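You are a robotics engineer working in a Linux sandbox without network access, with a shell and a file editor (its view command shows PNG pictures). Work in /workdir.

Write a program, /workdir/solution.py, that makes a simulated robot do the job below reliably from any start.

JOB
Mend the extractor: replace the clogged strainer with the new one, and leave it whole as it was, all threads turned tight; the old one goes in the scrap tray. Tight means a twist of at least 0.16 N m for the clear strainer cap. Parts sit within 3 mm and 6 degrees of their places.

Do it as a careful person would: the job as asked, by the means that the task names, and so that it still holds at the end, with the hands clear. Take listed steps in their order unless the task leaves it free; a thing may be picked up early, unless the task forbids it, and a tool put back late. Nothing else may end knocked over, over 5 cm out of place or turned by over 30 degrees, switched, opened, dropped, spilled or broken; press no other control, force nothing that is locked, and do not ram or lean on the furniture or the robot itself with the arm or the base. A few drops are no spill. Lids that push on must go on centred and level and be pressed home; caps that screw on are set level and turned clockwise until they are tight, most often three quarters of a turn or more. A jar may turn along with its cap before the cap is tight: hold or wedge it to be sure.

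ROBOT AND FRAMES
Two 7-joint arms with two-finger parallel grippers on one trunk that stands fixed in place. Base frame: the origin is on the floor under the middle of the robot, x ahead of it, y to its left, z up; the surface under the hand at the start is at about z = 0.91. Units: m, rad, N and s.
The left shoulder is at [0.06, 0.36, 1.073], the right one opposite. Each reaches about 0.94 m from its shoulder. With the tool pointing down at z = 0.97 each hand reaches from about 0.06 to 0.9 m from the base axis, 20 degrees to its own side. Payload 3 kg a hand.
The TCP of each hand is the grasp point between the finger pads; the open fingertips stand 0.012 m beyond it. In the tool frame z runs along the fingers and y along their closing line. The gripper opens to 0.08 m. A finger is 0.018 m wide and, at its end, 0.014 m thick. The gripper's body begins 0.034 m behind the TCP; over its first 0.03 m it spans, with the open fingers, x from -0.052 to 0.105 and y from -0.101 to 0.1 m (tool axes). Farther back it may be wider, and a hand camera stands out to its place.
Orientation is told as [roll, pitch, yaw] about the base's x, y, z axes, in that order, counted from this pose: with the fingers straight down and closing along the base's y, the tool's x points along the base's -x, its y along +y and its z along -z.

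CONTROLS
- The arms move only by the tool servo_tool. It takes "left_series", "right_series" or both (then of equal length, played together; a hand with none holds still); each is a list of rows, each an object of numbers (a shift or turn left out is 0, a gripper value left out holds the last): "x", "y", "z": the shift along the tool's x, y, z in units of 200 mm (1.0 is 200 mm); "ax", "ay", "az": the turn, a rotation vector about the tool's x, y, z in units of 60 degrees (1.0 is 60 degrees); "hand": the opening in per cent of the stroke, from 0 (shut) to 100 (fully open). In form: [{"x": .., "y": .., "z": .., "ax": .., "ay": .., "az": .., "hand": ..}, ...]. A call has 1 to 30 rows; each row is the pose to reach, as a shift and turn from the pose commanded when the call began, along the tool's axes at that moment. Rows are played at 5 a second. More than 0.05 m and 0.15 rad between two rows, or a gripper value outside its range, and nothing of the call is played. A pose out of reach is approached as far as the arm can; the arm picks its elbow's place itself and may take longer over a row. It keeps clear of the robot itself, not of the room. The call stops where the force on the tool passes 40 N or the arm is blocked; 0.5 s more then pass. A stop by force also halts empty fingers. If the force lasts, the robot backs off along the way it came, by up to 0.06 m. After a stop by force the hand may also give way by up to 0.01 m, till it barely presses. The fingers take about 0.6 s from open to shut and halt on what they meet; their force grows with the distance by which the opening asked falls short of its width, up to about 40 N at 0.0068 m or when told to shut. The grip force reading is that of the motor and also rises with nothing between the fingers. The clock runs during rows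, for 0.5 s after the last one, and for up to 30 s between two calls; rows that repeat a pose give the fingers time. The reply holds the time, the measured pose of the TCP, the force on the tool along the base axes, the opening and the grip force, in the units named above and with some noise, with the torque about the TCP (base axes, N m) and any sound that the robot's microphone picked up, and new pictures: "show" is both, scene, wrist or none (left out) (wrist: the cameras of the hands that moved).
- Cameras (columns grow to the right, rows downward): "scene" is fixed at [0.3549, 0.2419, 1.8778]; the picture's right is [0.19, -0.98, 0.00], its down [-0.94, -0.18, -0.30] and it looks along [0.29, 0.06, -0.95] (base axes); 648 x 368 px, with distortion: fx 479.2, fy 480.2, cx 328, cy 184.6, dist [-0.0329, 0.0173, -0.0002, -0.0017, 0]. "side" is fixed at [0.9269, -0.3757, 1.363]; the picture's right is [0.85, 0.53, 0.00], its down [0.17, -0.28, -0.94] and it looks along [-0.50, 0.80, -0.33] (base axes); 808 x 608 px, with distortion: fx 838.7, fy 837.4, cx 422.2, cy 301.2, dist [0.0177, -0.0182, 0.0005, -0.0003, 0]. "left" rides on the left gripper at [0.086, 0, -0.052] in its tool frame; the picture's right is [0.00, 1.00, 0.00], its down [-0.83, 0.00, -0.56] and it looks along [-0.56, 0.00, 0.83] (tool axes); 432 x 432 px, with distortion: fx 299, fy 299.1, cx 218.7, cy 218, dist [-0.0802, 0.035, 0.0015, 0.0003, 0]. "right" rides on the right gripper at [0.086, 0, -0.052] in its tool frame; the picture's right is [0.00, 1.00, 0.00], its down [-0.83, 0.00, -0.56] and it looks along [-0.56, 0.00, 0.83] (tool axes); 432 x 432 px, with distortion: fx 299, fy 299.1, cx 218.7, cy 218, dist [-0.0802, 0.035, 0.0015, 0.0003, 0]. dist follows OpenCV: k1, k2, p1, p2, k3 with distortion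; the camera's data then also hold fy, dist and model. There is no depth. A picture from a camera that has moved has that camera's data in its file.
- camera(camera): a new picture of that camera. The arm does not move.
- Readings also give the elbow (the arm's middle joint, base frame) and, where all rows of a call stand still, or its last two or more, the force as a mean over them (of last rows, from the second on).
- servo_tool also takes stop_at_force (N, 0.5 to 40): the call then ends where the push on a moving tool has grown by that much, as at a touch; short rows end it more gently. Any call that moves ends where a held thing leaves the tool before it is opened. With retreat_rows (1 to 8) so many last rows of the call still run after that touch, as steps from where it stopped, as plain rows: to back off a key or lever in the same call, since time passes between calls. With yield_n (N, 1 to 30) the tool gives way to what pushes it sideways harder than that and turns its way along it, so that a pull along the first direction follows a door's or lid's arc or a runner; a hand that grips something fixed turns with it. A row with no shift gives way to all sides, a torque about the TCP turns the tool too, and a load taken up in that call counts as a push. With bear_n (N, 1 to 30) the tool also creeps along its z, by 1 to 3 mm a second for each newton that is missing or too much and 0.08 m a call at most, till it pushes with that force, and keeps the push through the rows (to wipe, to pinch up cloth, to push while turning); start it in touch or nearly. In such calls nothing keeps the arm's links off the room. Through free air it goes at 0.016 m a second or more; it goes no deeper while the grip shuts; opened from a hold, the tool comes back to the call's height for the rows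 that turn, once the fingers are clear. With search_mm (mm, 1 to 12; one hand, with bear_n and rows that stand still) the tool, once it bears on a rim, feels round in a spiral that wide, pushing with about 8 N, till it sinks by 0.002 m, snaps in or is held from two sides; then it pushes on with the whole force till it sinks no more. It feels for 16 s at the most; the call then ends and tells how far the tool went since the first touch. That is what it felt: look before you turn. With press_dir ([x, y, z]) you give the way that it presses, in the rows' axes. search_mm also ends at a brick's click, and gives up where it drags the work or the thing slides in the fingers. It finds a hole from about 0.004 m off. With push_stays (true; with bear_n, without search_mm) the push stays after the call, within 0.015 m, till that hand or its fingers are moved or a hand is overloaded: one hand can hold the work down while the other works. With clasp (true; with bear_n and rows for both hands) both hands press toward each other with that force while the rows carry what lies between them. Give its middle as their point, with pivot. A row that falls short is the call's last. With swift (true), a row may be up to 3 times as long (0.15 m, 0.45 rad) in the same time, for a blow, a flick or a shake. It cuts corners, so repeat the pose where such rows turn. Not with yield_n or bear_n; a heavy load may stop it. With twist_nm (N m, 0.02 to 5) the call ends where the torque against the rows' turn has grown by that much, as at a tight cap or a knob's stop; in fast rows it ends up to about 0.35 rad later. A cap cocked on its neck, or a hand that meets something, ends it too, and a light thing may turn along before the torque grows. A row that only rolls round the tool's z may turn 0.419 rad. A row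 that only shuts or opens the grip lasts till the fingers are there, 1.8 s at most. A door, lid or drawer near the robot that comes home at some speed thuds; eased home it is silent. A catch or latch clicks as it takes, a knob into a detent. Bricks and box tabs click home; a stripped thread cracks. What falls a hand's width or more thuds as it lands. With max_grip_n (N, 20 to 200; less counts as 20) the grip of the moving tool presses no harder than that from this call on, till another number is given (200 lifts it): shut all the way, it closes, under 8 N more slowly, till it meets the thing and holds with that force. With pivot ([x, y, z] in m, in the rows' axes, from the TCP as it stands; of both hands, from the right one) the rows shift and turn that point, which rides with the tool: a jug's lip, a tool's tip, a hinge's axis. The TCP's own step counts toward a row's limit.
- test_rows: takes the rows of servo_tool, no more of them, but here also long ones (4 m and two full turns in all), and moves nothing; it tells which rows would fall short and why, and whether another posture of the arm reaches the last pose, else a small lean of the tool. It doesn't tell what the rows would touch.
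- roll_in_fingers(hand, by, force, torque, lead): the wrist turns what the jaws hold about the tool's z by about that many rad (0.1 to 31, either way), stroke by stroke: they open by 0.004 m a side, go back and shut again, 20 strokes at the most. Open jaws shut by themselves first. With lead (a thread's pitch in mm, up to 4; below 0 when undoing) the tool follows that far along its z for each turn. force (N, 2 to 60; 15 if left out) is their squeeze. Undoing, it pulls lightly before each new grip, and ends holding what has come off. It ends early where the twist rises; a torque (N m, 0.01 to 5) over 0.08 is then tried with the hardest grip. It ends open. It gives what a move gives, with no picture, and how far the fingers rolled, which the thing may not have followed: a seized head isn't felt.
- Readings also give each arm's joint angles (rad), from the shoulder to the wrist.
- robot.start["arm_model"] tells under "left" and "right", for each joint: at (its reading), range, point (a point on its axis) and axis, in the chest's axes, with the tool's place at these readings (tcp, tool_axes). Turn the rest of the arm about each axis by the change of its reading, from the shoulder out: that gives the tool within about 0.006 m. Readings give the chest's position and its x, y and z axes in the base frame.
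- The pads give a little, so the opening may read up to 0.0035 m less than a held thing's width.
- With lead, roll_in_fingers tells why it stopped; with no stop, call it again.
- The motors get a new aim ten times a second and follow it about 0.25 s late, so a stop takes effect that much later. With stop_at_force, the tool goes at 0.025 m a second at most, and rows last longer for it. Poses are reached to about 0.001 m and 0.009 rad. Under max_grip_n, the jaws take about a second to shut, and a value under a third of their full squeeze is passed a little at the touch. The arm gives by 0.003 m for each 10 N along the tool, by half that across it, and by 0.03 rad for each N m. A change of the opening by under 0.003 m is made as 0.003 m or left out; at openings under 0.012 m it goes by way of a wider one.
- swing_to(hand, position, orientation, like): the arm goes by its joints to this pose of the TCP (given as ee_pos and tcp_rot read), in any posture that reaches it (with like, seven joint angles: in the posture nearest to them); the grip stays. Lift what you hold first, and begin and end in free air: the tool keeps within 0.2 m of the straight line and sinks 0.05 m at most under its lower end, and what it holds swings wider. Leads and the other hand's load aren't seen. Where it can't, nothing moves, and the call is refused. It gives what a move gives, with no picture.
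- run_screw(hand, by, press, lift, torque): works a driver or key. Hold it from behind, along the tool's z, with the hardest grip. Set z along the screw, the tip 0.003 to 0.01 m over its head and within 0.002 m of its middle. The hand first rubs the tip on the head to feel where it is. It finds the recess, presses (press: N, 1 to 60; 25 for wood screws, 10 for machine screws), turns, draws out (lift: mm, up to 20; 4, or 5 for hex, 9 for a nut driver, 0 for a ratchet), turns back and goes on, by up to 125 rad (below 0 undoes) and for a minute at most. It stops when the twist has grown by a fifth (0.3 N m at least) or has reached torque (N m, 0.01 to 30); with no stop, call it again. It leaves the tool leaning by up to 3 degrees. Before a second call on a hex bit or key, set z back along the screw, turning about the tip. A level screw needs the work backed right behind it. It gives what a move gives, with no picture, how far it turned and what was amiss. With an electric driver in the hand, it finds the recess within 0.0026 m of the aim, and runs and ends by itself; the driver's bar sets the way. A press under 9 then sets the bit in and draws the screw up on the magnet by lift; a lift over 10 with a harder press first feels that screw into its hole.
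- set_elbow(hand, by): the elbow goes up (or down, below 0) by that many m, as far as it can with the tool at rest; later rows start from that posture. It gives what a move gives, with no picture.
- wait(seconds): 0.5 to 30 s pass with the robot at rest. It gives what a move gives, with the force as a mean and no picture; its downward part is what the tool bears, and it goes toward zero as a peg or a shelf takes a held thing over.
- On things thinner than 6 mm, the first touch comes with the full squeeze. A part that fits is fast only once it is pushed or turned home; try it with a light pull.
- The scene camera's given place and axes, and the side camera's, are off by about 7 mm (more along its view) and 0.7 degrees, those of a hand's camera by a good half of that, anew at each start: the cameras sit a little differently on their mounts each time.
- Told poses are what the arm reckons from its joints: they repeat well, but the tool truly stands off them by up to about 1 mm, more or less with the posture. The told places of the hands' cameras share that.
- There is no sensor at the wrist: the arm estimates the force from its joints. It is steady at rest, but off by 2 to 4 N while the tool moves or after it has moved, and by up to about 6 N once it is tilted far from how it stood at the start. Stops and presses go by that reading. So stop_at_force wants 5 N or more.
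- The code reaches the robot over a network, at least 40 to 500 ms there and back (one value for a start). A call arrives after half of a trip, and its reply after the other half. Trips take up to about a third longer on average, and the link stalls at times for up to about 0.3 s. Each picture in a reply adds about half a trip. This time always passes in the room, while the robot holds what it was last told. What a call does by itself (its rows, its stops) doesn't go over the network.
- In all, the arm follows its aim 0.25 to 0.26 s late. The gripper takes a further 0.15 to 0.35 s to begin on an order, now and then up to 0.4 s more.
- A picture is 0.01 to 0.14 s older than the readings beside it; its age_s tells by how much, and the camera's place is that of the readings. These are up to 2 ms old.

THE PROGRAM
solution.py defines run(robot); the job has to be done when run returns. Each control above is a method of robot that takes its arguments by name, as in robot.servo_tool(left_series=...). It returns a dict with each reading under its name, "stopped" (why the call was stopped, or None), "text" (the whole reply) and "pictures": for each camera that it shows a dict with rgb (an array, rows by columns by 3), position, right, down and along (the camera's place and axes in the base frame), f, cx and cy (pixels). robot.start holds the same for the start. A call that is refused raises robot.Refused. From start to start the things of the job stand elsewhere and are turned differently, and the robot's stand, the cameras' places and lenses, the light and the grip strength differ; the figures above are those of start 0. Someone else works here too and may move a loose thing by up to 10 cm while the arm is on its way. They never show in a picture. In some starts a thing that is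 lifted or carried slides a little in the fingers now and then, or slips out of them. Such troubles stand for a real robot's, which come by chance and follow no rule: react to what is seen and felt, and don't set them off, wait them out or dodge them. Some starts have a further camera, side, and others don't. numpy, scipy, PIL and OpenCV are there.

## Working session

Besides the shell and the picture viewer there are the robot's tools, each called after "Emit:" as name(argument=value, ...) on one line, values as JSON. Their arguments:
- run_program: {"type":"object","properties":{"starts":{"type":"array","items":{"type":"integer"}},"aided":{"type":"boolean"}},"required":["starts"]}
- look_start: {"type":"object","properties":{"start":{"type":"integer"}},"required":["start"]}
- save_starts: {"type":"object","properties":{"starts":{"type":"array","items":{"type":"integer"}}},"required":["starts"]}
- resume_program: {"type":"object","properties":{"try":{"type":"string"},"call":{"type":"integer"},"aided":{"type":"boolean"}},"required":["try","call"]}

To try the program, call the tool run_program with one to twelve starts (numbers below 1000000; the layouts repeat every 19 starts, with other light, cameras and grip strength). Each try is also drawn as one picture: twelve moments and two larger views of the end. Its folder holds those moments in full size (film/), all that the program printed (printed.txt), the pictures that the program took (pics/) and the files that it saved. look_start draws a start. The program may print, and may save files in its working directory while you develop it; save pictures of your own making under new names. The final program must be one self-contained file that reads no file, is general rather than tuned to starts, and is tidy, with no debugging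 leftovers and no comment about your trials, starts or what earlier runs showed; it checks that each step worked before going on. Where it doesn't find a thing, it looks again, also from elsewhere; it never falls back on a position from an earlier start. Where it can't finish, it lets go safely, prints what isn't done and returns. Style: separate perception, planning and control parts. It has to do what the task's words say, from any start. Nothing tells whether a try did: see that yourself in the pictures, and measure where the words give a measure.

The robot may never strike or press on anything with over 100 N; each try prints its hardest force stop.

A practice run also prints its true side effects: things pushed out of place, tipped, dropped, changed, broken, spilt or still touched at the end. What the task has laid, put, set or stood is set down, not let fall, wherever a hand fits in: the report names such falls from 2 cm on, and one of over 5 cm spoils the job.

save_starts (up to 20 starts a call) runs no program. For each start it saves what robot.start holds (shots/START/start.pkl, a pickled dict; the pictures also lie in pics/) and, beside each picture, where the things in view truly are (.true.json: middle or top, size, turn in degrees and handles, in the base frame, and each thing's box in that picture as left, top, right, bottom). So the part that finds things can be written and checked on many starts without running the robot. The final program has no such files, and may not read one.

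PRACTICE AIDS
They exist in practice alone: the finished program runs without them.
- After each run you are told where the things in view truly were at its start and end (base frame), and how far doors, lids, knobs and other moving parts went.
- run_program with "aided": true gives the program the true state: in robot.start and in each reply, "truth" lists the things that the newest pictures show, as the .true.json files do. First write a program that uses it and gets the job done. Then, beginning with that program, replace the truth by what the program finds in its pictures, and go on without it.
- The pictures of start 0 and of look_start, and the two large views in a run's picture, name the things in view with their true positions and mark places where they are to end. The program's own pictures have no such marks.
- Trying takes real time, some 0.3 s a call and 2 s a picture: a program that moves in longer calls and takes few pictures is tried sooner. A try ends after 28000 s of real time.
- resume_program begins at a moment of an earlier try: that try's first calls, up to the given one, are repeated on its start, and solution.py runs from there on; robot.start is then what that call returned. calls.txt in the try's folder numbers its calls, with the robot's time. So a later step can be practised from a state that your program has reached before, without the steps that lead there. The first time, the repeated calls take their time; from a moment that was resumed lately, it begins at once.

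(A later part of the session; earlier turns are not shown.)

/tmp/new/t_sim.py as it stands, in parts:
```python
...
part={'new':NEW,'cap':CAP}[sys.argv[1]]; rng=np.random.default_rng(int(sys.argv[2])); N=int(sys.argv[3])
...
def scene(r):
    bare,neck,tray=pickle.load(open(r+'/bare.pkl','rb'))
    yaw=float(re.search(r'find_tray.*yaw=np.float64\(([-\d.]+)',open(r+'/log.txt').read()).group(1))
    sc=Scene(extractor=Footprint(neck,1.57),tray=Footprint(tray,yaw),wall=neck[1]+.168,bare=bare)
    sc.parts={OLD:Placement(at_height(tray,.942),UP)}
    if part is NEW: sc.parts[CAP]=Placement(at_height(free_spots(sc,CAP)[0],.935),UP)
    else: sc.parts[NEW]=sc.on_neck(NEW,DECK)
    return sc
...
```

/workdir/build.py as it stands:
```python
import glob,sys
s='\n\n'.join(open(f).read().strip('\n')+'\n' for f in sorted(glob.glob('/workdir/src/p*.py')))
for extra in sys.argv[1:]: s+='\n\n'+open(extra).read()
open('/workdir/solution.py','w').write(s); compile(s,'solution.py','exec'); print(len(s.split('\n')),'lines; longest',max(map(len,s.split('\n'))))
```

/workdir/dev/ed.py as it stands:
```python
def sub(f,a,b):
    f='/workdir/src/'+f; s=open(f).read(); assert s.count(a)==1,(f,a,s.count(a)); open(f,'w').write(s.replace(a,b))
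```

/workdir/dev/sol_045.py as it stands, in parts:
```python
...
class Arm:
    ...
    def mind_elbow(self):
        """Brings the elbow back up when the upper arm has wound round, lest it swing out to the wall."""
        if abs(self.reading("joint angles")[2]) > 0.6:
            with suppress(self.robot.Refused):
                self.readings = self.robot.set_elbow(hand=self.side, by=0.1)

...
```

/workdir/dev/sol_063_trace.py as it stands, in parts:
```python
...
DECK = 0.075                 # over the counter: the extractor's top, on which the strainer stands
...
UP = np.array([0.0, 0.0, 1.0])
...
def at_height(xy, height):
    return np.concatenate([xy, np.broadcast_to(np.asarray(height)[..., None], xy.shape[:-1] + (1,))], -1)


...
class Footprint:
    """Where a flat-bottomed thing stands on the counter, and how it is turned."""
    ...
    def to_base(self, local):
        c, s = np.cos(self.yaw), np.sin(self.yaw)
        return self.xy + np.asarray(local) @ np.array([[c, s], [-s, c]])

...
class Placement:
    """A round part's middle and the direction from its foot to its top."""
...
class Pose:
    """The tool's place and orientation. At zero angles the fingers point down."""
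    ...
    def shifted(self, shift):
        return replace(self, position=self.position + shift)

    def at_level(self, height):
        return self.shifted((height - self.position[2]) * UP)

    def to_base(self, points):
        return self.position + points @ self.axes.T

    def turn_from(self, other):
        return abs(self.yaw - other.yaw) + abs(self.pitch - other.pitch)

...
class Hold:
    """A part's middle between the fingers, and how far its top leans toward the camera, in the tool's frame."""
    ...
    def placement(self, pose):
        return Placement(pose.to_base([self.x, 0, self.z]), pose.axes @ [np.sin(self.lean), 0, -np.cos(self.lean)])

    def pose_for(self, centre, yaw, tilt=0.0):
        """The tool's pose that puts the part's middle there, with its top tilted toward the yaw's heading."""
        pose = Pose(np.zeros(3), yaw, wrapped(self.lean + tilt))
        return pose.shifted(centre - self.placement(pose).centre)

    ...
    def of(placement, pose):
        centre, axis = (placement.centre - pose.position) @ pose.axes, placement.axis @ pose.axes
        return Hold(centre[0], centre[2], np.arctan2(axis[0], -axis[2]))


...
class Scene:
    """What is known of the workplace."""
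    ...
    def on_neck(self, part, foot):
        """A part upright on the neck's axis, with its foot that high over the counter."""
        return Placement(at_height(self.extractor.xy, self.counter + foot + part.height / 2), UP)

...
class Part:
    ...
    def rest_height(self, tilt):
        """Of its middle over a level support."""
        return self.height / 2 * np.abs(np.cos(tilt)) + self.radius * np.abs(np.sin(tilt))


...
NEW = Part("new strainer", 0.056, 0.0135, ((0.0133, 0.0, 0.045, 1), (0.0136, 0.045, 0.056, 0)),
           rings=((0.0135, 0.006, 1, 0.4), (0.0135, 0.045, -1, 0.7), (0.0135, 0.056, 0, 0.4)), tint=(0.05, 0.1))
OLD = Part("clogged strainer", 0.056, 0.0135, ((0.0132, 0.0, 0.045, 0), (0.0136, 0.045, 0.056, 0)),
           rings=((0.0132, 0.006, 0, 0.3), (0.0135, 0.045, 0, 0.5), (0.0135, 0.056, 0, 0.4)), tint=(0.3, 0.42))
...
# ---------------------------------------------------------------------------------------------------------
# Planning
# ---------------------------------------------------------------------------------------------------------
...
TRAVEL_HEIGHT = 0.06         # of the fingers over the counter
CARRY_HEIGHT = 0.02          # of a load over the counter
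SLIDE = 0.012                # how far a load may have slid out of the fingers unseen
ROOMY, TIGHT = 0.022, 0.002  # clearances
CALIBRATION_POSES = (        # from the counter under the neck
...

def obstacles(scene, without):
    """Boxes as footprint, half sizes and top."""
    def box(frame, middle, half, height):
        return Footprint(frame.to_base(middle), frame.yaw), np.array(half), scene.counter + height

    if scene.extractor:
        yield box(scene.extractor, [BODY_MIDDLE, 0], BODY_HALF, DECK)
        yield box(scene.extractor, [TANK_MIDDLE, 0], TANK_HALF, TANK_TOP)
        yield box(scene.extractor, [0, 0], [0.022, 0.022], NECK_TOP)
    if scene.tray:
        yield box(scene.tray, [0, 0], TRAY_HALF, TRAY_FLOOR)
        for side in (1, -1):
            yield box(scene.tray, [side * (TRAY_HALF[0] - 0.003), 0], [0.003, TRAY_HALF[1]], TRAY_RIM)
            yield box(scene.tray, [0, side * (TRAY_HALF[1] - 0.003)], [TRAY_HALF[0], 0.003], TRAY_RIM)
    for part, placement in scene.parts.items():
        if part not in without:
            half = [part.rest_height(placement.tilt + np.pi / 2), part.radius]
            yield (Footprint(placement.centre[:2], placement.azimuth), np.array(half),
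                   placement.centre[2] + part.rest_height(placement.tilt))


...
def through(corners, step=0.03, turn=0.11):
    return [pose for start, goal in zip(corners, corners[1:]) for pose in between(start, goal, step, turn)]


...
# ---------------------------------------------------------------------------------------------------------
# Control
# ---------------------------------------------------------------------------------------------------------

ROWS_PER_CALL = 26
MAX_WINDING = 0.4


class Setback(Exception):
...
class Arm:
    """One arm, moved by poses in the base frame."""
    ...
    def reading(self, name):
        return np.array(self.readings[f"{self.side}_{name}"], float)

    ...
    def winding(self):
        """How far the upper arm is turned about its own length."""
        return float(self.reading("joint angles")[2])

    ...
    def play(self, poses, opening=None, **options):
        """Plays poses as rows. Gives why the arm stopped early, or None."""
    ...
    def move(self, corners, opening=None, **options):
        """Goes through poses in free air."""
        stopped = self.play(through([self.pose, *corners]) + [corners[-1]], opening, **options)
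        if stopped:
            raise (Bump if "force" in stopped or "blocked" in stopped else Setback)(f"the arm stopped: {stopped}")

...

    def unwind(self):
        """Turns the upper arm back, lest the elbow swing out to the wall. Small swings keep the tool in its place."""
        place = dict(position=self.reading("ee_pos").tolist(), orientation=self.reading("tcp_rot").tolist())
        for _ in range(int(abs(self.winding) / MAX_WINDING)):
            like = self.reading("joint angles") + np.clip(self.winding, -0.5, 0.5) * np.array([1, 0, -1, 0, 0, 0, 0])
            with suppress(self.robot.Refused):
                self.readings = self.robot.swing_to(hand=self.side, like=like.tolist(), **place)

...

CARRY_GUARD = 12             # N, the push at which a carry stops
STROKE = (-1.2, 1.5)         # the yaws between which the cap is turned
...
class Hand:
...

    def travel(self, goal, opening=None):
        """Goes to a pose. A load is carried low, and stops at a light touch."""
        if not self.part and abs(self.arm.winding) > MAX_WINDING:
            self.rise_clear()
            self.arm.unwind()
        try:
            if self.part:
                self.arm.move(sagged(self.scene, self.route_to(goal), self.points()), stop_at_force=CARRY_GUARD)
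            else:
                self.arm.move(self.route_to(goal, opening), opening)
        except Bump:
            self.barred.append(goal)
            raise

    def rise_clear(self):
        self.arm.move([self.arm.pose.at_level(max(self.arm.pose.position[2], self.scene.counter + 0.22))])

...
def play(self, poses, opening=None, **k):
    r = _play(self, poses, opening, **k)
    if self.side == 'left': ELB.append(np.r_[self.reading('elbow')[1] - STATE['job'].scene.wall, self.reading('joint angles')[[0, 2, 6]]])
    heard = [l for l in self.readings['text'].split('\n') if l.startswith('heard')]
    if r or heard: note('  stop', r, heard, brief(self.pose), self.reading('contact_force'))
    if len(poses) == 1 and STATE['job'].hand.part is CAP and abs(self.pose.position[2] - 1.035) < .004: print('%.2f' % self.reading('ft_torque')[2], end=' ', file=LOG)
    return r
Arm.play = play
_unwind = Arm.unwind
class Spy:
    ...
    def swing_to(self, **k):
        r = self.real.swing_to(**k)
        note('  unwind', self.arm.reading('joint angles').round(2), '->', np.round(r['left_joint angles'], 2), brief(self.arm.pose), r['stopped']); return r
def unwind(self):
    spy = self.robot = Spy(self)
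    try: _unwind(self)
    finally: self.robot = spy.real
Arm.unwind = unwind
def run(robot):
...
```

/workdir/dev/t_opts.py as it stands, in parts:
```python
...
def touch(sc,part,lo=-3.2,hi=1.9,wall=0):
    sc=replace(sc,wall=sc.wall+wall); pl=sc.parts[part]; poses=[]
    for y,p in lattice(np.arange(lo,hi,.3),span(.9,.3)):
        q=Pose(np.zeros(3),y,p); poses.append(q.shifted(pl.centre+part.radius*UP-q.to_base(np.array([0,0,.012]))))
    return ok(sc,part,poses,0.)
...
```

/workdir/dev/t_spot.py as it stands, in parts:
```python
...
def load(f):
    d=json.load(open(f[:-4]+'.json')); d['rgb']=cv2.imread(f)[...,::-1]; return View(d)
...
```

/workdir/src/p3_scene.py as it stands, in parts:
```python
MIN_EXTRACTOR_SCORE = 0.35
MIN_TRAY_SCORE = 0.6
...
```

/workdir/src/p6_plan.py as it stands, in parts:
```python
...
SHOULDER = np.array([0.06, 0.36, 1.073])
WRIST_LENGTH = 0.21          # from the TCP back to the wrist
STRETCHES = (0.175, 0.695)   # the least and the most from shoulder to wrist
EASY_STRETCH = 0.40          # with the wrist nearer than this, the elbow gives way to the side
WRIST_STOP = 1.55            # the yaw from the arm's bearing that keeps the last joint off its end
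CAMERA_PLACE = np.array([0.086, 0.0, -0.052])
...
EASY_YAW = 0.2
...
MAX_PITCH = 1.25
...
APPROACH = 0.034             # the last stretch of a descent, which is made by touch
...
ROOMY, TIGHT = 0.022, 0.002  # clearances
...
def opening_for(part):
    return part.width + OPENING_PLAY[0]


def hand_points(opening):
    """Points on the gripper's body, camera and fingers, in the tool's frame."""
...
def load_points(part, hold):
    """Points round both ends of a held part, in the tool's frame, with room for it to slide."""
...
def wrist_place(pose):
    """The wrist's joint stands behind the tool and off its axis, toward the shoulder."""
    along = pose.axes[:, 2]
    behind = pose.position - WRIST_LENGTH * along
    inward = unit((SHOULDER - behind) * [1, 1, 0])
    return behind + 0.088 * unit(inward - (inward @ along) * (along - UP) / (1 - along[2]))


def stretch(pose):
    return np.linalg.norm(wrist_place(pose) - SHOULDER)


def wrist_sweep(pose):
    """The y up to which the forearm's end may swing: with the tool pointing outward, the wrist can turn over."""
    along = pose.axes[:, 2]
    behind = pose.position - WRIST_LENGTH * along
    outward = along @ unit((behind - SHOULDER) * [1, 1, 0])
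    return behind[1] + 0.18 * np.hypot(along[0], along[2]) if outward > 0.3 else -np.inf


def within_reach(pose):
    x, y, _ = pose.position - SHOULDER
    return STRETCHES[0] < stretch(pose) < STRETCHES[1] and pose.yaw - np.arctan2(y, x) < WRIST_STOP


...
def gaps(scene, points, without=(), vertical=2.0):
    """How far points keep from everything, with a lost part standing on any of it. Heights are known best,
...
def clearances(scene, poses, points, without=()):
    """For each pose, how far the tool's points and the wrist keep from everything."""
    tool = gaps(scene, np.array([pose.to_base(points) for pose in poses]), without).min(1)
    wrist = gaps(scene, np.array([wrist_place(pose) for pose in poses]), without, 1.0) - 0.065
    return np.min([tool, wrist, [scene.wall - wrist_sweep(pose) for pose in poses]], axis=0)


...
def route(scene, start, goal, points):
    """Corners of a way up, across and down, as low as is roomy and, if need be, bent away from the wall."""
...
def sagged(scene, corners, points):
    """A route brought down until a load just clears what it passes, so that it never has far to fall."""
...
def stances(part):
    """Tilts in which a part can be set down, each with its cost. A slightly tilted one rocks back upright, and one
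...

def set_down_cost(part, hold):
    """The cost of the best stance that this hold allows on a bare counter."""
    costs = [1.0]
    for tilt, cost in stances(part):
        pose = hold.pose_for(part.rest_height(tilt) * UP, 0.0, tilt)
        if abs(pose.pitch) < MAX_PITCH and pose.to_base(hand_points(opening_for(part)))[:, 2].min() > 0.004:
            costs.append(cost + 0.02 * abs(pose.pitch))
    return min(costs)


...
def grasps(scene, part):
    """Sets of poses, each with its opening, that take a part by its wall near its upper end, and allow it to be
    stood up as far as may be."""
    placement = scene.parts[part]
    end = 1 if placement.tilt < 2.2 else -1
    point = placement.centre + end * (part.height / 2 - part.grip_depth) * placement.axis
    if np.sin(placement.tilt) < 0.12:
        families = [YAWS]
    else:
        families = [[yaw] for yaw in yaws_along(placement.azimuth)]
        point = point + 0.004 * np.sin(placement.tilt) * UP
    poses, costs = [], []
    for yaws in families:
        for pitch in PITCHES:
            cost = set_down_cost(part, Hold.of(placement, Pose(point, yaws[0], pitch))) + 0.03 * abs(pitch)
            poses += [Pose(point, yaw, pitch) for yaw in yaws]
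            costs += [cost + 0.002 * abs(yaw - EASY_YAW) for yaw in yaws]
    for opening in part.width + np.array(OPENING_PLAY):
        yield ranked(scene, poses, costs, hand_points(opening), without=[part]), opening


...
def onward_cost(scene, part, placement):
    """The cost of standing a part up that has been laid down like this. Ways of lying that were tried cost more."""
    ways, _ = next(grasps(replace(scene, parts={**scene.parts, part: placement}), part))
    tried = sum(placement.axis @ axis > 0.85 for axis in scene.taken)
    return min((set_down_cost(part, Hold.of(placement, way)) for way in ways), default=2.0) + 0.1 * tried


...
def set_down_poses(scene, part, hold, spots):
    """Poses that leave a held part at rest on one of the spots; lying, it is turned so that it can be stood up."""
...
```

```bash
cd /workdir && python3 - <<'EOF'
import sys; sys.path.insert(0,'dev')
from ed import sub
sub('p3_scene.py','MIN_EXTRACTOR_SCORE = 0.35','MIN_EXTRACTOR_SCORE = 0.5')
sub('p6_plan.py','''STRETCHES = (0.175, 0.695)   # the least and the most from shoulder to wrist
EASY_STRETCH = 0.40          # with the wrist nearer than this, the elbow gives way to the side
''','''MIN_STRETCH = 0.215          # from shoulder to wrist with the elbow at its stop
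MAX_STRETCH = 0.695
EASY_STRETCH = 0.40          # with the wrist nearer than this, the elbow gives way to the side
''')
sub('p6_plan.py','return STRETCHES[0] < stretch(pose) < STRETCHES[1] and pose.yaw','return stretch(pose) < MAX_STRETCH and pose.yaw')
sub('p6_plan.py','''    """For each pose, how far the tool's points and the wrist keep from everything."""
    tool = gaps(scene, np.array([pose.to_base(points) for pose in poses]), without).min(1)
    wrist = gaps(scene, np.array([wrist_place(pose) for pose in poses]), without, 1.0) - 0.065
    return np.min([tool, wrist, [scene.wall - wrist_sweep(pose) for pose in poses]], axis=0)
''','''    """For each pose, how far the tool's points and the wrist keep from everything, the shoulder included."""
    wrists = np.array([wrist_place(pose) for pose in poses])
    return np.min([gaps(scene, np.array([pose.to_base(points) for pose in poses]), without).min(1),
                   gaps(scene, wrists, without, 1.0) - 0.065, np.linalg.norm(wrists - SHOULDER, axis=1) - MIN_STRETCH,
                   [scene.wall - wrist_sweep(pose) for pose in poses]], axis=0)
''')
sub('p6_plan.py','''def set_down_cost(part, hold):
    """The cost of the best stance that this hold allows on a bare counter."""
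    costs = [1.0]
    for tilt, cost in stances(part):
        pose = hold.pose_for(part.rest_height(tilt) * UP, 0.0, tilt)
        if abs(pose.pitch) < MAX_PITCH and pose.to_base(hand_points(opening_for(part)))[:, 2].min() > 0.004:
            costs.append(cost + 0.02 * abs(pose.pitch))
    return min(costs)
''','''def set_down_cost(scene, part, hold):
    """The cost of the best stance that this hold allows on a bare counter, as near to the arm as the part's goal."""
    xy, costs = (scene.tray if part is OLD else scene.extractor).xy, [1.0]
    for tilt, cost in stances(part):
        pose = hold.pose_for(at_height(xy, scene.counter + part.rest_height(tilt)), EASY_YAW, tilt)
        lowest = pose.to_base(hand_points(opening_for(part)))[:, 2].min()
        if abs(pose.pitch) < MAX_PITCH and lowest > scene.counter + 0.004:
            costs.append(cost + 0.02 * abs(pose.pitch) + 2 * max(MIN_STRETCH + ROOMY - stretch(pose), 0))
    return min(costs)
''')
sub('p6_plan.py','cost = set_down_cost(part, Hold.of(placement, Pose(point, yaws[0], pitch))) + 0.03 * abs(pitch)','cost = set_down_cost(scene, part, Hold.of(placement, Pose(point, yaws[0], pitch))) + 0.03 * abs(pitch)')
sub('p6_plan.py','min((set_down_cost(part, Hold.of(placement, way)) for way in ways), default=2.0)','min((set_down_cost(scene, part, Hold.of(placement, way)) for way in ways), default=2.0)')
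EOF
cat dev/t_sim.py
cat > dev/t_lay.py <<'EOF'
import json,glob,sys,pickle
for f in sorted(glob.glob('/workdir/src/p[0-6]*.py')): exec(compile(open(f).read(),f,'exec'))
np.set_printoptions(precision=3,suppress=True,linewidth=200)
def layout(n):
    T={}
    for f in glob.glob(f'/workdir/shots/{n}/pics/*.true.json'):
        for t in json.load(open(f))['things']: T[t['name']]=t
    t=T.get('scrap tray',dict(centre=[.7,.25],yaw=0))
    return np.array(T['clear strainer cap']['centre'][:2]),np.array(T['strainer']['centre'][:2]),np.array(t['centre'][:2]),np.radians(t['yaw'])
def P(p): return 'y%.1f p%.2f s%.3f'%(p.yaw,p.pitch,stretch(p))
def plan(tag,neck,new,tray,ty):
    sc=Scene(.91,neck[1]+.168,Footprint(neck,1.57),Footprint(tray,ty))
    sc.parts={OLD:sc.on_neck(OLD,DECK),NEW:Placement(at_height(new,.938),UP)}; o=[]
    g=next(ps for ps,_ in grasps(sc,OLD) if ps)[0]; h=Hold.of(sc.parts.pop(OLD),g); d=set_down_poses(sc,OLD,h,[tray])
    o+=['OLD',P(g),'->',P(d[0]) if d else None]
    if d:
        pts=np.vstack([hand_points(.027),load_points(OLD,h)]); way=sagged(sc,route(sc,g.shifted(APPROACH*UP),d[0].shifted(APPROACH*UP),pts),pts); o.append('min s %.3f'%min(map(stretch,way)))
        sc.parts[OLD]=h.placement(d[0])
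    g=next((ps for ps,_ in grasps(sc,NEW) if ps),None); o+=['| NEW',P(g[0]) if g else None]
    if g: o.append('room %.3f'%clearances(sc,g[:1],hand_points(opening_for(NEW)),[NEW])[0])
    print(tag,*o)
if __name__=='__main__':
    for n in range(19): plan(n,*layout(n))
    neck,new,tray,ty=layout(12)
    for d in (.02,.04,.06): plan('12-%g'%d,neck-[d,0],new-[d,0],tray-[d,0],ty)
EOF
python3 dev/t_lay.py
```

```text
import pickle, sys, time, glob, re
sys.path.insert(0,'/workdir')
from solution import *
np.set_printoptions(precision=3, suppress=True, linewidth=200)
part={'new':NEW,'cap':CAP}[sys.argv[1]]; rng=np.random.default_rng(int(sys.argv[2])); N=int(sys.argv[3])
runs=sorted(glob.glob('/workdir/runs/028_*')+glob.glob('/workdir/runs/035_*')+glob.glob('/workdir/runs/041_*'))
def scene(r):
    bare,neck,tray=pickle.load(open(r+'/bare.pkl','rb'))
    yaw=float(re.search(r'find_tray.*yaw=np.float64\(([-\d.]+)',open(r+'/log.txt').read()).group(1))
    sc=Scene(extractor=Footprint(neck,1.57),tray=Footprint(tray,yaw),wall=neck[1]+.168,bare=bare)
    sc.parts={OLD:Placement(at_height(tray,.942),UP)}
    if part is NEW: sc.parts[CAP]=Placement(at_height(free_spots(sc,CAP)[0],.935),UP)
    else: sc.parts[NEW]=sc.on_neck(NEW,DECK)
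    return sc
def first(options):
    for poses,o in options:
        if poses: return poses[0]
def sim(sc):
    story=''
    for _ in range(7):
        pl=sc.parts[part]; g=first(grasps(sc,part))
        if not g:
            g=first(makeshift_grasps(sc,part)) if abs(pl.axis[2])<.25 else None
            goals=clear_poses(sc,part,g) if g else []
            if not goals and part is NEW and np.linalg.norm(sc.parts[CAP].centre-pl.centre)<.14:
                g=first(grasps(sc,CAP))
                if not g: return story+'cX'
                h=Hold.of(sc.parts.pop(CAP),g); sd=set_down_poses(sc,CAP,h,[xy for xy in free_spots(sc,CAP) if np.linalg.norm(xy-pl.centre[:2])>.15])
                if not sd: return story+'cR'
                sc.parts[CAP]=settled(sc,CAP,h.placement(sd[0])); story+='c'; continue
            if not goals: return story+'X'
            sc.parts[part]=Placement(pl.centre+goals[0].position-g.position,heading(pl.azimuth+goals[0].yaw-g.yaw)); story+='m'; continue
        h=Hold.of(sc.parts.pop(part),g); sc.taken.append(pl.axis)
        if abs(h.lean)<.15: return story+'.'
        sd=set_down_poses(sc,part,h,free_spots(sc,part))
        if not sd: return story+'R'
        sc.parts[part]=settled(sc,part,h.placement(sd[0])); z=sc.parts[part].axis[2]
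        story+='u' if z>.7 else 'd' if z<-.7 else 'l'
    return story+'LOOP'
if __name__=='__main__':
  for i in range(N):
    r=runs[rng.integers(len(runs))]; sc=scene(r); xy,room=sc.bare
    while True:
        k=rng.integers(len(xy))
        if np.linalg.norm(xy[k]-sc.extractor.xy)>.22 or room[k]<.02 or sc.in_tray(xy[k]): continue
        kind=rng.random(); axis=heading(np.array(rng.uniform(-3.14,3.14))) if kind<(.9 if part is NEW else .6) else -UP
        pl=Placement(at_height(xy[k],.91+part.rest_height(np.arccos(axis[2]))),axis)
        pts=pl.centre+np.array([-.5,0,.5])[:,None]*(part.height-part.radius)*axis*[1,1,0]
        if gaps(sc,pts,vertical=100).min()>part.radius: break
    sc.parts[part]=pl; t=time.time(); s=sim(sc)
    print(s,r[-3:],sc.extractor.xy,pl.centre[:2],'az %.0f tilt %.0f'%(np.degrees(pl.azimuth),np.degrees(pl.tilt)),'%.0fs'%(time.time()-t),flush=True)
0 OLD y0.9 p0.00 s0.563 -> y0.6 p0.00 s0.470 min s 0.478 | NEW y0.2 p0.00 s0.569 room 0.054
1 OLD y0.9 p0.00 s0.558 -> y0.2 p0.00 s0.480 min s 0.488 | NEW y0.0 p0.00 s0.419 room 0.010
2 OLD y0.9 p0.00 s0.511 -> y1.1 p0.00 s0.515 min s 0.516 | NEW y0.2 p0.00 s0.348 room 0.032
3 OLD y0.9 p0.00 s0.654 -> y0.3 p0.00 s0.570 min s 0.576 | NEW y0.2 p0.00 s0.600 room 0.038
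4 OLD y0.9 p0.00 s0.606 -> y1.1 p0.00 s0.574 min s 0.580 | NEW y0.2 p0.00 s0.451 room 0.054
5 OLD y0.9 p0.00 s0.606 -> y0.2 p0.00 s0.580 min s 0.587 | NEW y0.2 p0.00 s0.508 room 0.060
6 OLD y0.9 p0.00 s0.563 -> y0.8 p0.00 s0.535 min s 0.542 | NEW y0.2 p0.00 s0.438 room 0.033
7 OLD y0.9 p0.00 s0.511 -> y1.1 p0.00 s0.515 min s 0.516 | NEW y0.1 p0.00 s0.390 room 0.018
8 OLD y0.9 p0.00 s0.606 -> y0.2 p0.00 s0.553 min s 0.560 | NEW y0.2 p-0.10 s0.467 room 0.019
9 OLD y0.9 p0.00 s0.563 -> y1.0 p0.00 s0.524 min s 0.531 | NEW y0.2 p0.00 s0.428 room 0.029
10 OLD y0.9 p0.00 s0.516 -> y1.1 p0.00 s0.509 min s 0.513 | NEW y0.2 p0.00 s0.382 room 0.042
11 OLD y0.9 p0.00 s0.606 -> y1.1 p0.00 s0.598 min s 0.602 | NEW y0.2 p0.00 s0.493 room 0.035
12 OLD y0.6 p0.30 s0.412 -> y-0.5 p0.30 s0.251 min s 0.268 | NEW y0.0 p0.10 s0.231 room 0.004
13 OLD y0.9 p0.00 s0.606 -> y0.8 p0.00 s0.570 min s 0.576 | NEW y0.4 p0.00 s0.468 room 0.018
14 OLD y0.9 p0.00 s0.606 -> y0.5 p0.00 s0.549 min s 0.556 | NEW y0.0 p0.00 s0.461 room 0.021
15 OLD y0.9 p0.00 s0.511 -> y0.2 p0.00 s0.398 min s 0.408 | NEW y0.2 p0.00 s0.495 room 0.030
16 OLD y0.9 p0.00 s0.606 -> y1.0 p0.00 s0.584 min s 0.591 | NEW y0.6 p0.00 s0.473 room 0.019
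17 OLD y0.9 p0.00 s0.606 -> y0.2 p0.00 s0.470 min s 0.478 | NEW y0.0 p0.00 s0.479 room 0.013
18 OLD y0.9 p0.00 s0.606 -> y0.8 p0.00 s0.569 min s 0.576 | NEW y-0.4 p0.00 s0.589 room 0.022
12-0.02 OLD y0.5 p0.40 s0.417 -> y-0.5 p0.40 s0.254 min s 0.270 | NEW None
12-0.04 OLD y0.5 p0.40 s0.401 -> y-0.5 p0.40 s0.236 min s 0.254 | NEW None
12-0.06 OLD y0.4 p0.50 s0.404 -> y-0.5 p0.50 s0.238 min s 0.256 | NEW None
```

```bash
cd /workdir && cat > dev/x_probe.py <<'EOF'
def run(robot):
    arm = Arm(robot, 'left')
    np.set_printoptions(suppress=True, linewidth=200)
    def show(tag): print(tag, arm.pose.position.round(3), 'j', arm.reading('joint angles').round(2)[[0,2,3,6]], 'el', arm.reading('elbow').round(2), 'F', arm.reading('contact_force').round(0))
    def wind(target):
        place = dict(position=arm.reading("ee_pos").tolist(), orientation=arm.reading("tcp_rot").tolist())
        for _ in range(8):
            if abs(arm.winding - target) < .12: break
            like = arm.reading("joint angles") + np.clip(arm.winding - target, -0.5, 0.5) * np.array([1, 0, -1, 0, 0, 0, 0])
            arm.readings = robot.swing_to(hand='left', like=like.tolist(), **place)
    for yaw, w in ((.2, .5), (-.8, .5), (1.2, .5), (.2, .25), (-1.6, .5)):
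        b = Pose(np.array([.3097, .3381, 1.13]), yaw)
        arm.move([arm.pose.at_level(1.13), b]); wind(w); show('yaw %.1f wound' % yaw)
        for z in (1.04, 1.004, .97):
            r = arm.play(through([arm.pose, b.at_level(z)], .012 if z > 1 else .002) + [b.at_level(z)], stop_at_force=12 if z > 1 else 6); show(' ' + (r or '')[:70])
        arm.move([b]); show(' up')
EOF
python3 build.py dev/x_probe.py
```

```text
1861 lines; longest 192
```

Emit:
resume_program(try="063_start544", call=139)

```text
start 544: the program ran to its end; ended at 364 s after 41 calls; force stops 0; side effects: ex clogged is still touched; picture: runs/066_start544/film.png
truly, at the start (base frame, m): strainer middle [0.309, 0.481, 0.938], turned 180.0 degrees; clear strainer cap middle [0.43, 0.492, 1.02], turned -90.0 degrees; clogged strainer middle [0.43, 0.492, 1.013], turned -90.0 degrees; scrap top [0.311, 0.337, 0.914], turned -158.0 degrees; dirty beaker middle [0.58, 0.01, 0.946], turned -30.0 degrees; extractor middle [0.43, 0.535, 0.964], turned -90.0 degrees; scrap tray middle [0.311, 0.337, 0.922], turned -158.0 degrees; medium measuring cylinder middle [0.75, 0.28, 1.01], turned -90.0 degrees
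truly, at the end (base frame, m): strainer middle [0.309, 0.481, 0.938], turned 180.0 degrees; clear strainer cap middle [0.461, 0.364, 0.935], turned -50.0 degrees; clogged strainer middle [0.309, 0.337, 1.112], turned 123.0 degrees; scrap top [0.311, 0.337, 0.914], turned -158.0 degrees; scrap tray middle [0.311, 0.337, 0.922], turned -158.0 degrees; extractor middle [0.43, 0.535, 0.964], turned -90.0 degrees
truly, parts that move: kitchen scale tare button slides from 0 (shut) to 2 (open) mm: -0 at the start, -0 to -0 on the way, -0 at the end
yaw 0.2 wound [0.308 0.338 1.13 ] j [-0.52  0.42  2.71 -0.16] el [-0.15  0.2   1.27] F [ 0. -0. -1.]
  [0.31  0.338 1.04 ] j [-0.46  0.52  2.93 -0.16] el [-0.15  0.21  1.27] F [-0.  0.  1.]
  [0.31  0.338 1.004] j [-0.44  0.58  3.   -0.16] el [-0.15  0.21  1.28] F [-2. -0.  0.]
  [0.309 0.338 0.97 ] j [-0.61  0.84  3.03 -0.32] el [-0.13  0.16  1.25] F [ 0. -1.  1.]
 up [0.309 0.338 1.13 ] j [-0.73  0.53  2.7  -0.31] el [-0.12  0.14  1.24] F [-0. -0. -2.]
yaw -0.8 wound [0.31  0.338 1.13 ] j [-0.57  0.45  2.71 -1.19] el [-0.14  0.19  1.27] F [ 0.  1. -2.]
  [0.31  0.338 1.04 ] j [-0.52  0.57  2.93 -1.2 ] el [-0.15  0.19  1.26] F [0. 1. 2.]
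  [0.309 0.338 1.004] j [-0.49  0.64  3.   -1.2 ] el [-0.15  0.19  1.27] F [ 0. -2.  1.]
  [0.31  0.338 0.97 ] j [-0.63  0.86  3.03 -1.34] el [-0.12  0.15  1.24] F [-0. -0.  1.]
 up [0.31  0.338 1.13 ] j [-0.75  0.55  2.69 -1.33] el [-0.11  0.14  1.24] F [ 0.  0. -1.]
yaw 1.2 wound [0.31  0.338 1.131] j [-0.87  0.6   2.68  0.58] el [-0.09  0.11  1.22] F [1. 0. 0.]
  [0.31  0.338 1.04 ] j [-0.78  0.76  2.89  0.59] el [-0.11  0.11  1.2 ] F [ 1. -0.  2.]
  [0.309 0.338 1.004] j [-0.75  0.85  2.96  0.58] el [-0.12  0.11  1.2 ] F [-1. -0.  2.]
  [0.31  0.338 0.97 ] j [-0.73  0.96  3.02  0.58] el [-0.11  0.11  1.2 ] F [-1. -1.  1.]
 up [0.309 0.339 1.13 ] j [-0.87  0.6   2.68  0.58] el [-0.09  0.11  1.22] F [ 0. -1. -1.]
yaw 0.2 wound [0.31  0.338 1.131] j [-0.37  0.32  2.72 -0.04] el [-0.16  0.25  1.29] F [ 1. -1. -0.]
  [0.309 0.338 1.04 ] j [-0.31  0.39  2.95 -0.03] el [-0.16  0.26  1.29] F [1. 0. 0.]
  [0.31  0.338 1.005] j [-0.3   0.43  3.02 -0.04] el [-0.16  0.26  1.3 ] F [ 1. -0.  1.]
  [0.31  0.337 0.969] j [-0.62  0.86  3.03 -0.33] el [-0.13  0.15  1.24] F [-1. -0.  0.]
 up [0.31  0.338 1.131] j [-0.74  0.54  2.69 -0.32] el [-0.12  0.14  1.24] F [ 0. -0. -2.]
yaw -1.6 wound [0.31  0.338 1.13 ] j [-0.44  0.36  2.72 -1.89] el [-0.15  0.23  1.28] F [ 0.  1. -1.]
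  [0.31  0.338 1.04 ] j [-0.39  0.46  2.94 -1.9 ] el [-0.16  0.23  1.28] F [ 2. -0. -1.]
  [0.31  0.338 1.004] j [-0.37  0.51  3.01 -1.91] el [-0.15  0.23  1.29] F [1. 0. 1.]
  [0.31  0.338 0.97 ] j [-0.63  0.86  3.03 -2.14] el [-0.13  0.15  1.24] F [-2.  1.  1.]
 up [0.309 0.338 1.13 ] j [-0.75  0.54  2.7  -2.12] el [-0.11  0.14  1.24] F [-0.  1. -2.]
```

```bash
cd /workdir && python3 - <<'EOF'
import sys; sys.path.insert(0,'dev')
from ed import sub
# restore the planner as it was in run 063
s=open('dev/sol_063_trace.py').read()
bar='# '+'-'*105+'\n'
a=s.index(bar+'# Planning'); b=s.index(bar+'# Control')
open('src/p6_plan.py','w').write(s[a:b].rstrip('\n')+'\n')
sub('p6_plan.py','''EASY_STRETCH = 0.40          # with the wrist nearer than this, the elbow gives way to the side
''','''CRAMPED_STRETCH = 0.225      # with the wrist nearer than this, the elbow is at its stop and has to swing aside
EASY_STRETCH = 0.40
''')
sub('p6_plan.py','''CARRY_HEIGHT = 0.02          # of a load over the counter
''','''CARRY_HEIGHT = 0.02          # of a load over the counter
CLEAR_HEIGHT = 0.22          # of the tool over the counter, where it is clear of everything
''')
sub('p6_plan.py','''def obstacles(scene, without):''','''def is_cramped(scene, pose):
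    """Whether the elbow has to swing aside on the way down from a pose."""
    return (pose.position[2] < scene.counter + CLEAR_HEIGHT
            and stretch(pose.at_level(scene.counter + 0.03)) < CRAMPED_STRETCH)


def obstacles(scene, without):''')
sub('p7_arm.py','''ROWS_PER_CALL = 26
MAX_WINDING = 0.4
''','''ROWS_PER_CALL = 26
''')
sub('p7_arm.py','''        """How far the upper arm is turned about its own length."""''','''        """How far the upper arm is turned about its own length. Above zero, the elbow leans away from the wall."""''')
sub('p7_arm.py','''    def unwind(self):
        """Turns the upper arm back, lest the elbow swing out to the wall. Small swings keep the tool in its place."""
        place = dict(position=self.reading("ee_pos").tolist(), orientation=self.reading("tcp_rot").tolist())
        for _ in range(int(abs(self.winding) / MAX_WINDING)):
            like = self.reading("joint angles") + np.clip(self.winding, -0.5, 0.5) * np.array([1, 0, -1, 0, 0, 0, 0])
''','''    def wind_to(self, winding):
        """Turns the upper arm in small swings, which keep the tool in its place."""
        place = dict(position=self.reading("ee_pos").tolist(), orientation=self.reading("tcp_rot").tolist())
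        for _ in range(8):
            excess = self.winding - winding
            if abs(excess) < 0.25:
                return
            like = self.reading("joint angles") + np.clip(excess, -0.5, 0.5) * np.array([1, 0, -1, 0, 0, 0, 0])
''')
sub('p8_hand.py','''CARRY_GUARD = 12 ''','''MAX_WINDING = 0.4
INWARD_WINDING = 0.7         # from which a cramped arm swings its elbow inward
CARRY_GUARD = 12 ''')
sub('p8_hand.py','''    def travel(self, goal, opening=None):
        """Goes to a pose. A load is carried low, and stops at a light touch."""
        if not self.part and abs(self.arm.winding) > MAX_WINDING:
            self.rise_clear()
            self.arm.unwind()
        try:
''','''    def mind_elbow(self, goal, opening):
        """Keeps the elbow from the wall: upright as a rule, and turned inward where it will have to swing aside."""
        if is_cramped(self.scene, goal):
            if self.arm.winding < MAX_WINDING or goal.turn_from(self.arm.pose) > 0.3:
                self.rise_clear()
                self.follow_route(goal.at_level(self.scene.counter + CLEAR_HEIGHT), opening)
                self.arm.wind_to(INWARD_WINDING)
        elif not self.part and abs(self.arm.winding) > MAX_WINDING:
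            self.rise_clear()
            self.arm.wind_to(0.0)

    def travel(self, goal, opening=None):
        self.mind_elbow(goal, opening)
        self.follow_route(goal, opening)

    def follow_route(self, goal, opening):
        """A load is carried low, and stops at a light touch."""
        try:
''')
sub('p8_hand.py','self.scene.counter + 0.22))])','self.scene.counter + CLEAR_HEIGHT))])')
t=open('dev/trace.py').read().replace('_unwind = Arm.unwind','_unwind = Arm.wind_to').replace('def unwind(self):','def unwind(self, w):').replace('try: _unwind(self)','try: _unwind(self, w)').replace('Arm.unwind = unwind','Arm.wind_to = unwind')
open('dev/trace.py','w').write(t)
EOF
python3 build.py; diff <(sed '/^import sys, time, traceback/,$d' dev/sol_063_trace.py) solution.py | head -150; cut -c1-250 runs/063_start543/log.txt | sed -n '/grip cap/,$p' | tail -42; cat runs/063_start543/printed.txt
```

```text
1864 lines; longest 119
425c425
< MIN_EXTRACTOR_SCORE = 0.35
---
> MIN_EXTRACTOR_SCORE = 0.5
432a433,439
> def without_cast(view):
>     """The channels balanced on what fills most of the picture, which is grey."""
>     colours = np.array(channels(view)) + 3
>     cast = np.median((colours / colours[1])[:, ::4, ::4], axis=(1, 2))
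>     return colours / cast.clip(0.84, 1.17)[:, None, None]
> 
> 
434,435c441,442
<     red, green, blue = channels(view)
<     return ((green + blue > 2.9 * red + 10) & (blue > 0.85 * green) & (blue < 1.55 * green)).astype(np.float32)
---
>     red, green, blue = without_cast(view)
>     return ((green + blue > 2.6 * red + 10) & (blue > 0.85 * green) & (blue < 1.55 * green)).astype(np.float32)
785c792,793
< EASY_STRETCH = 0.40          # with the wrist nearer than this, the elbow gives way to the side
---
> CRAMPED_STRETCH = 0.225      # with the wrist nearer than this, the elbow is at its stop and has to swing aside
> EASY_STRETCH = 0.40
798a807
> CLEAR_HEIGHT = 0.22          # of the tool over the counter, where it is clear of everything
859a869,874
> def is_cramped(scene, pose):
>     """Whether the elbow has to swing aside on the way down from a pose."""
>     return (pose.position[2] < scene.counter + CLEAR_HEIGHT
>             and stretch(pose.at_level(scene.counter + 0.03)) < CRAMPED_STRETCH)
> 
> 
1136d1150
< MAX_WINDING = 0.4
1186c1200
<         """How far the upper arm is turned about its own length."""
---
>         """How far the upper arm is turned about its own length. Above zero, the elbow leans away from the wall."""
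1245,1246c1259,1260
<     def unwind(self):
<         """Turns the upper arm back, lest the elbow swing out to the wall. Small swings keep the tool in its place."""
---
>     def wind_to(self, winding):
>         """Turns the upper arm in small swings, which keep the tool in its place."""
1248,1249c1262,1266
<         for _ in range(int(abs(self.winding) / MAX_WINDING)):
<             like = self.reading("joint angles") + np.clip(self.winding, -0.5, 0.5) * np.array([1, 0, -1, 0, 0, 0, 0])
---
>         for _ in range(8):
>             excess = self.winding - winding
>             if abs(excess) < 0.25:
>                 return
>             like = self.reading("joint angles") + np.clip(excess, -0.5, 0.5) * np.array([1, 0, -1, 0, 0, 0, 0])
1263a1281,1282
> MAX_WINDING = 0.4
> INWARD_WINDING = 0.7         # from which a cramped arm swings its elbow inward
1307,1309c1326,1333
<     def travel(self, goal, opening=None):
<         """Goes to a pose. A load is carried low, and stops at a light touch."""
<         if not self.part and abs(self.arm.winding) > MAX_WINDING:
---
>     def mind_elbow(self, goal, opening):
>         """Keeps the elbow from the wall: upright as a rule, and turned inward where it will have to swing aside."""
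>         if is_cramped(self.scene, goal):
>             if self.arm.winding < MAX_WINDING or goal.turn_from(self.arm.pose) > 0.3:
>                 self.rise_clear()
>                 self.follow_route(goal.at_level(self.scene.counter + CLEAR_HEIGHT), opening)
>                 self.arm.wind_to(INWARD_WINDING)
>         elif not self.part and abs(self.arm.winding) > MAX_WINDING:
1311c1335,1342
<             self.arm.unwind()
---
>             self.arm.wind_to(0.0)
> 
>     def travel(self, goal, opening=None):
>         self.mind_elbow(goal, opening)
>         self.follow_route(goal, opening)
> 
>     def follow_route(self, goal, opening):
>         """A load is carried low, and stops at a light touch."""
1322c1353
<         self.arm.move([self.arm.pose.at_level(max(self.arm.pose.position[2], self.scene.counter + 0.22))])
---
>         self.arm.move([self.arm.pose.at_level(max(self.arm.pose.position[2], self.scene.counter + CLEAR_HEIGHT))])
1833,1834d1863
< 
< 
 329.9 search_part cap -> [3: S(0.67 [0.7297 0.3928 1.0087] tilt 90 az 26) S(0.54 [0.7072 0.3803 1.0085] tilt 180 az -85)]  (4s)
 350.5 find_tray  -> Footprint(xy=array([0.7296, 0.2573]), yaw=np.float64(0.8270000000000001))  (0s)
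 350.5 search_part cap -> [7: S(0.69 [0.7233 0.3935 1.0083] tilt 90 az 66) S(0.56 [0.7238 0.3875 1.009 ] tilt 0 az 107)]  (4s)
 363.9 search_part cap -> [0: ]  (12s)
 378.8 find_tray  -> Footprint(xy=array([0.7303, 0.2565]), yaw=np.float64(0.8))  (0s)
 378.8 search_part cap -> [4: S(0.59 [0.7282 0.388  1.0088] tilt 90 az 19) S(0.54 [0.7256 0.3936 1.0083] tilt 90 az 55)]  (4s)
 387.6 find_tray  -> None  (0s)
 387.6 search_part cap -> [0: ]  (3s)
 393.7 find_tray  -> Footprint(xy=array([0.7304, 0.2554]), yaw=np.float64(0.8270000000000001))  (0s)
 393.7 search_part cap -> [0: ]  (3s)
 399.1 recover  -> None | P([0.7515 0.1434 1.1893] y0.00 p-0.10) w 0.0798 F [-1.5 -2.  -0.9] Tz 0.02  (3s)
 402.3 find_extractor  -> Footprint(xy=array([0.7294, 0.3956]), yaw=np.float64(1.6))  (0s)
 402.3 find_tray  -> Footprint(xy=array([0.7303, 0.2572]), yaw=np.float64(0.8))  (0s)
 416.3 search_part cap -> [0: ]  (13s)
 416.3 search_part cap -> [3: S(0.66 [0.7299 0.3934 1.0088] tilt 90 az 27) S(0.56 [0.7076 0.3801 1.0084] tilt 180 az 16)]  (5s)
 438.2 find_tray  -> Footprint(xy=array([0.7291, 0.2571]), yaw=np.float64(0.8270000000000001))  (0s)
 438.2 search_part cap -> [6: S(0.65 [0.7225 0.3934 1.0081] tilt 90 az 67) S(0.56 [0.7235 0.3873 1.009 ] tilt 0 az 108)]  (4s)
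 446.0 find_tray  -> Footprint(xy=array([0.7305, 0.2563]), yaw=np.float64(0.8))  (0s)
 446.0 search_part cap -> [3: S(0.60 [0.7291 0.388  1.0085] tilt 90 az 18) S(0.55 [0.7254 0.393  1.0089] tilt 90 az 57)]  (4s)
 455.4 find_tray  -> None  (0s)
 455.4 search_part cap -> [1: S(0.50 [0.7279 0.2282 0.9378] tilt 90 az 47)]  (3s)
 470.7 search_part cap -> [0: ]  (9s)
 482.2   unwind [ 0.84  0.41 -0.5   1.46 -0.32  1.33  1.66] -> [ 0.46  0.38 -0.02  1.45 -0.51  1.38  1.76] P([0.7001 0.1568 1.1287] y1.20 p-0.50) None
 487.6 find_tray  -> Footprint(xy=array([0.7308, 0.2555]), yaw=np.float64(0.8270000000000001))  (0s)
 487.6 search_part cap -> [0: ]  (3s)
 492.6 recover  -> None | P([0.7521 0.1429 1.1891] y-0.00 p-0.10) w 0.0798 F [-1.1 -1.2 -0.7] Tz 0.00  (2s)
 495.7 find_extractor  -> Footprint(xy=array([0.7304, 0.3929]), yaw=np.float64(1.627))  (0s)
 495.7 find_tray  -> Footprint(xy=array([0.7303, 0.2573]), yaw=np.float64(0.8))  (0s)
 509.7 search_part cap -> [0: ]  (11s)
 509.7 search_part cap -> [2: S(0.64 [0.7302 0.393  1.0087] tilt 90 az 26) S(0.58 [0.7078 0.3799 1.0085] tilt 180 az -108)]  (5s)
 530.5 find_tray  -> Footprint(xy=array([0.7293, 0.2572]), yaw=np.float64(0.8))  (0s)
 530.5 search_part cap -> [7: S(0.69 [0.7227 0.3929 1.0089] tilt 90 az 66) S(0.57 [0.7242 0.3878 1.0084] tilt 0 az -33)]  (4s)
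 544.1 search_part cap -> [0: ]  (13s)
 560.2 find_tray  -> Footprint(xy=array([0.7306, 0.2567]), yaw=np.float64(0.8))  (0s)
 560.2 search_part cap -> [3: S(0.58 [0.7292 0.3886 1.0084] tilt 90 az 19) S(0.54 [0.7257 0.3935 1.0086] tilt 90 az 56)]  (4s)
 569.3 find_tray  -> None  (0s)
 569.3 search_part cap -> [0: ]  (3s)
 575.8 find_tray  -> Footprint(xy=array([0.7308, 0.2555]), yaw=np.float64(0.8270000000000001))  (0s)
 575.8 search_part cap -> [0: ]  (3s)
 581.2 recover  -> None | P([0.7519 0.1414 1.1892] y0.00 p-0.10) w 0.0798 F [-2.6 -1.3 -1.1] Tz 0.01  (3s)
 582.2 elbow-wall, j1, j3, j7: min [-0.3306 -0.316  -0.496  -1.607 ] max [-0.1624  0.838   0.318   1.778 ]
 582.2 end 627s real
Setback: the arm stopped: stopped in row 15 (left hand): the held thing left the tool; the commanded pose is now the measured one.
Setback: the cap was not found.
Setback: the cap was not found.
Setback: the cap was not found.
Not done: screwing the cap on.
```

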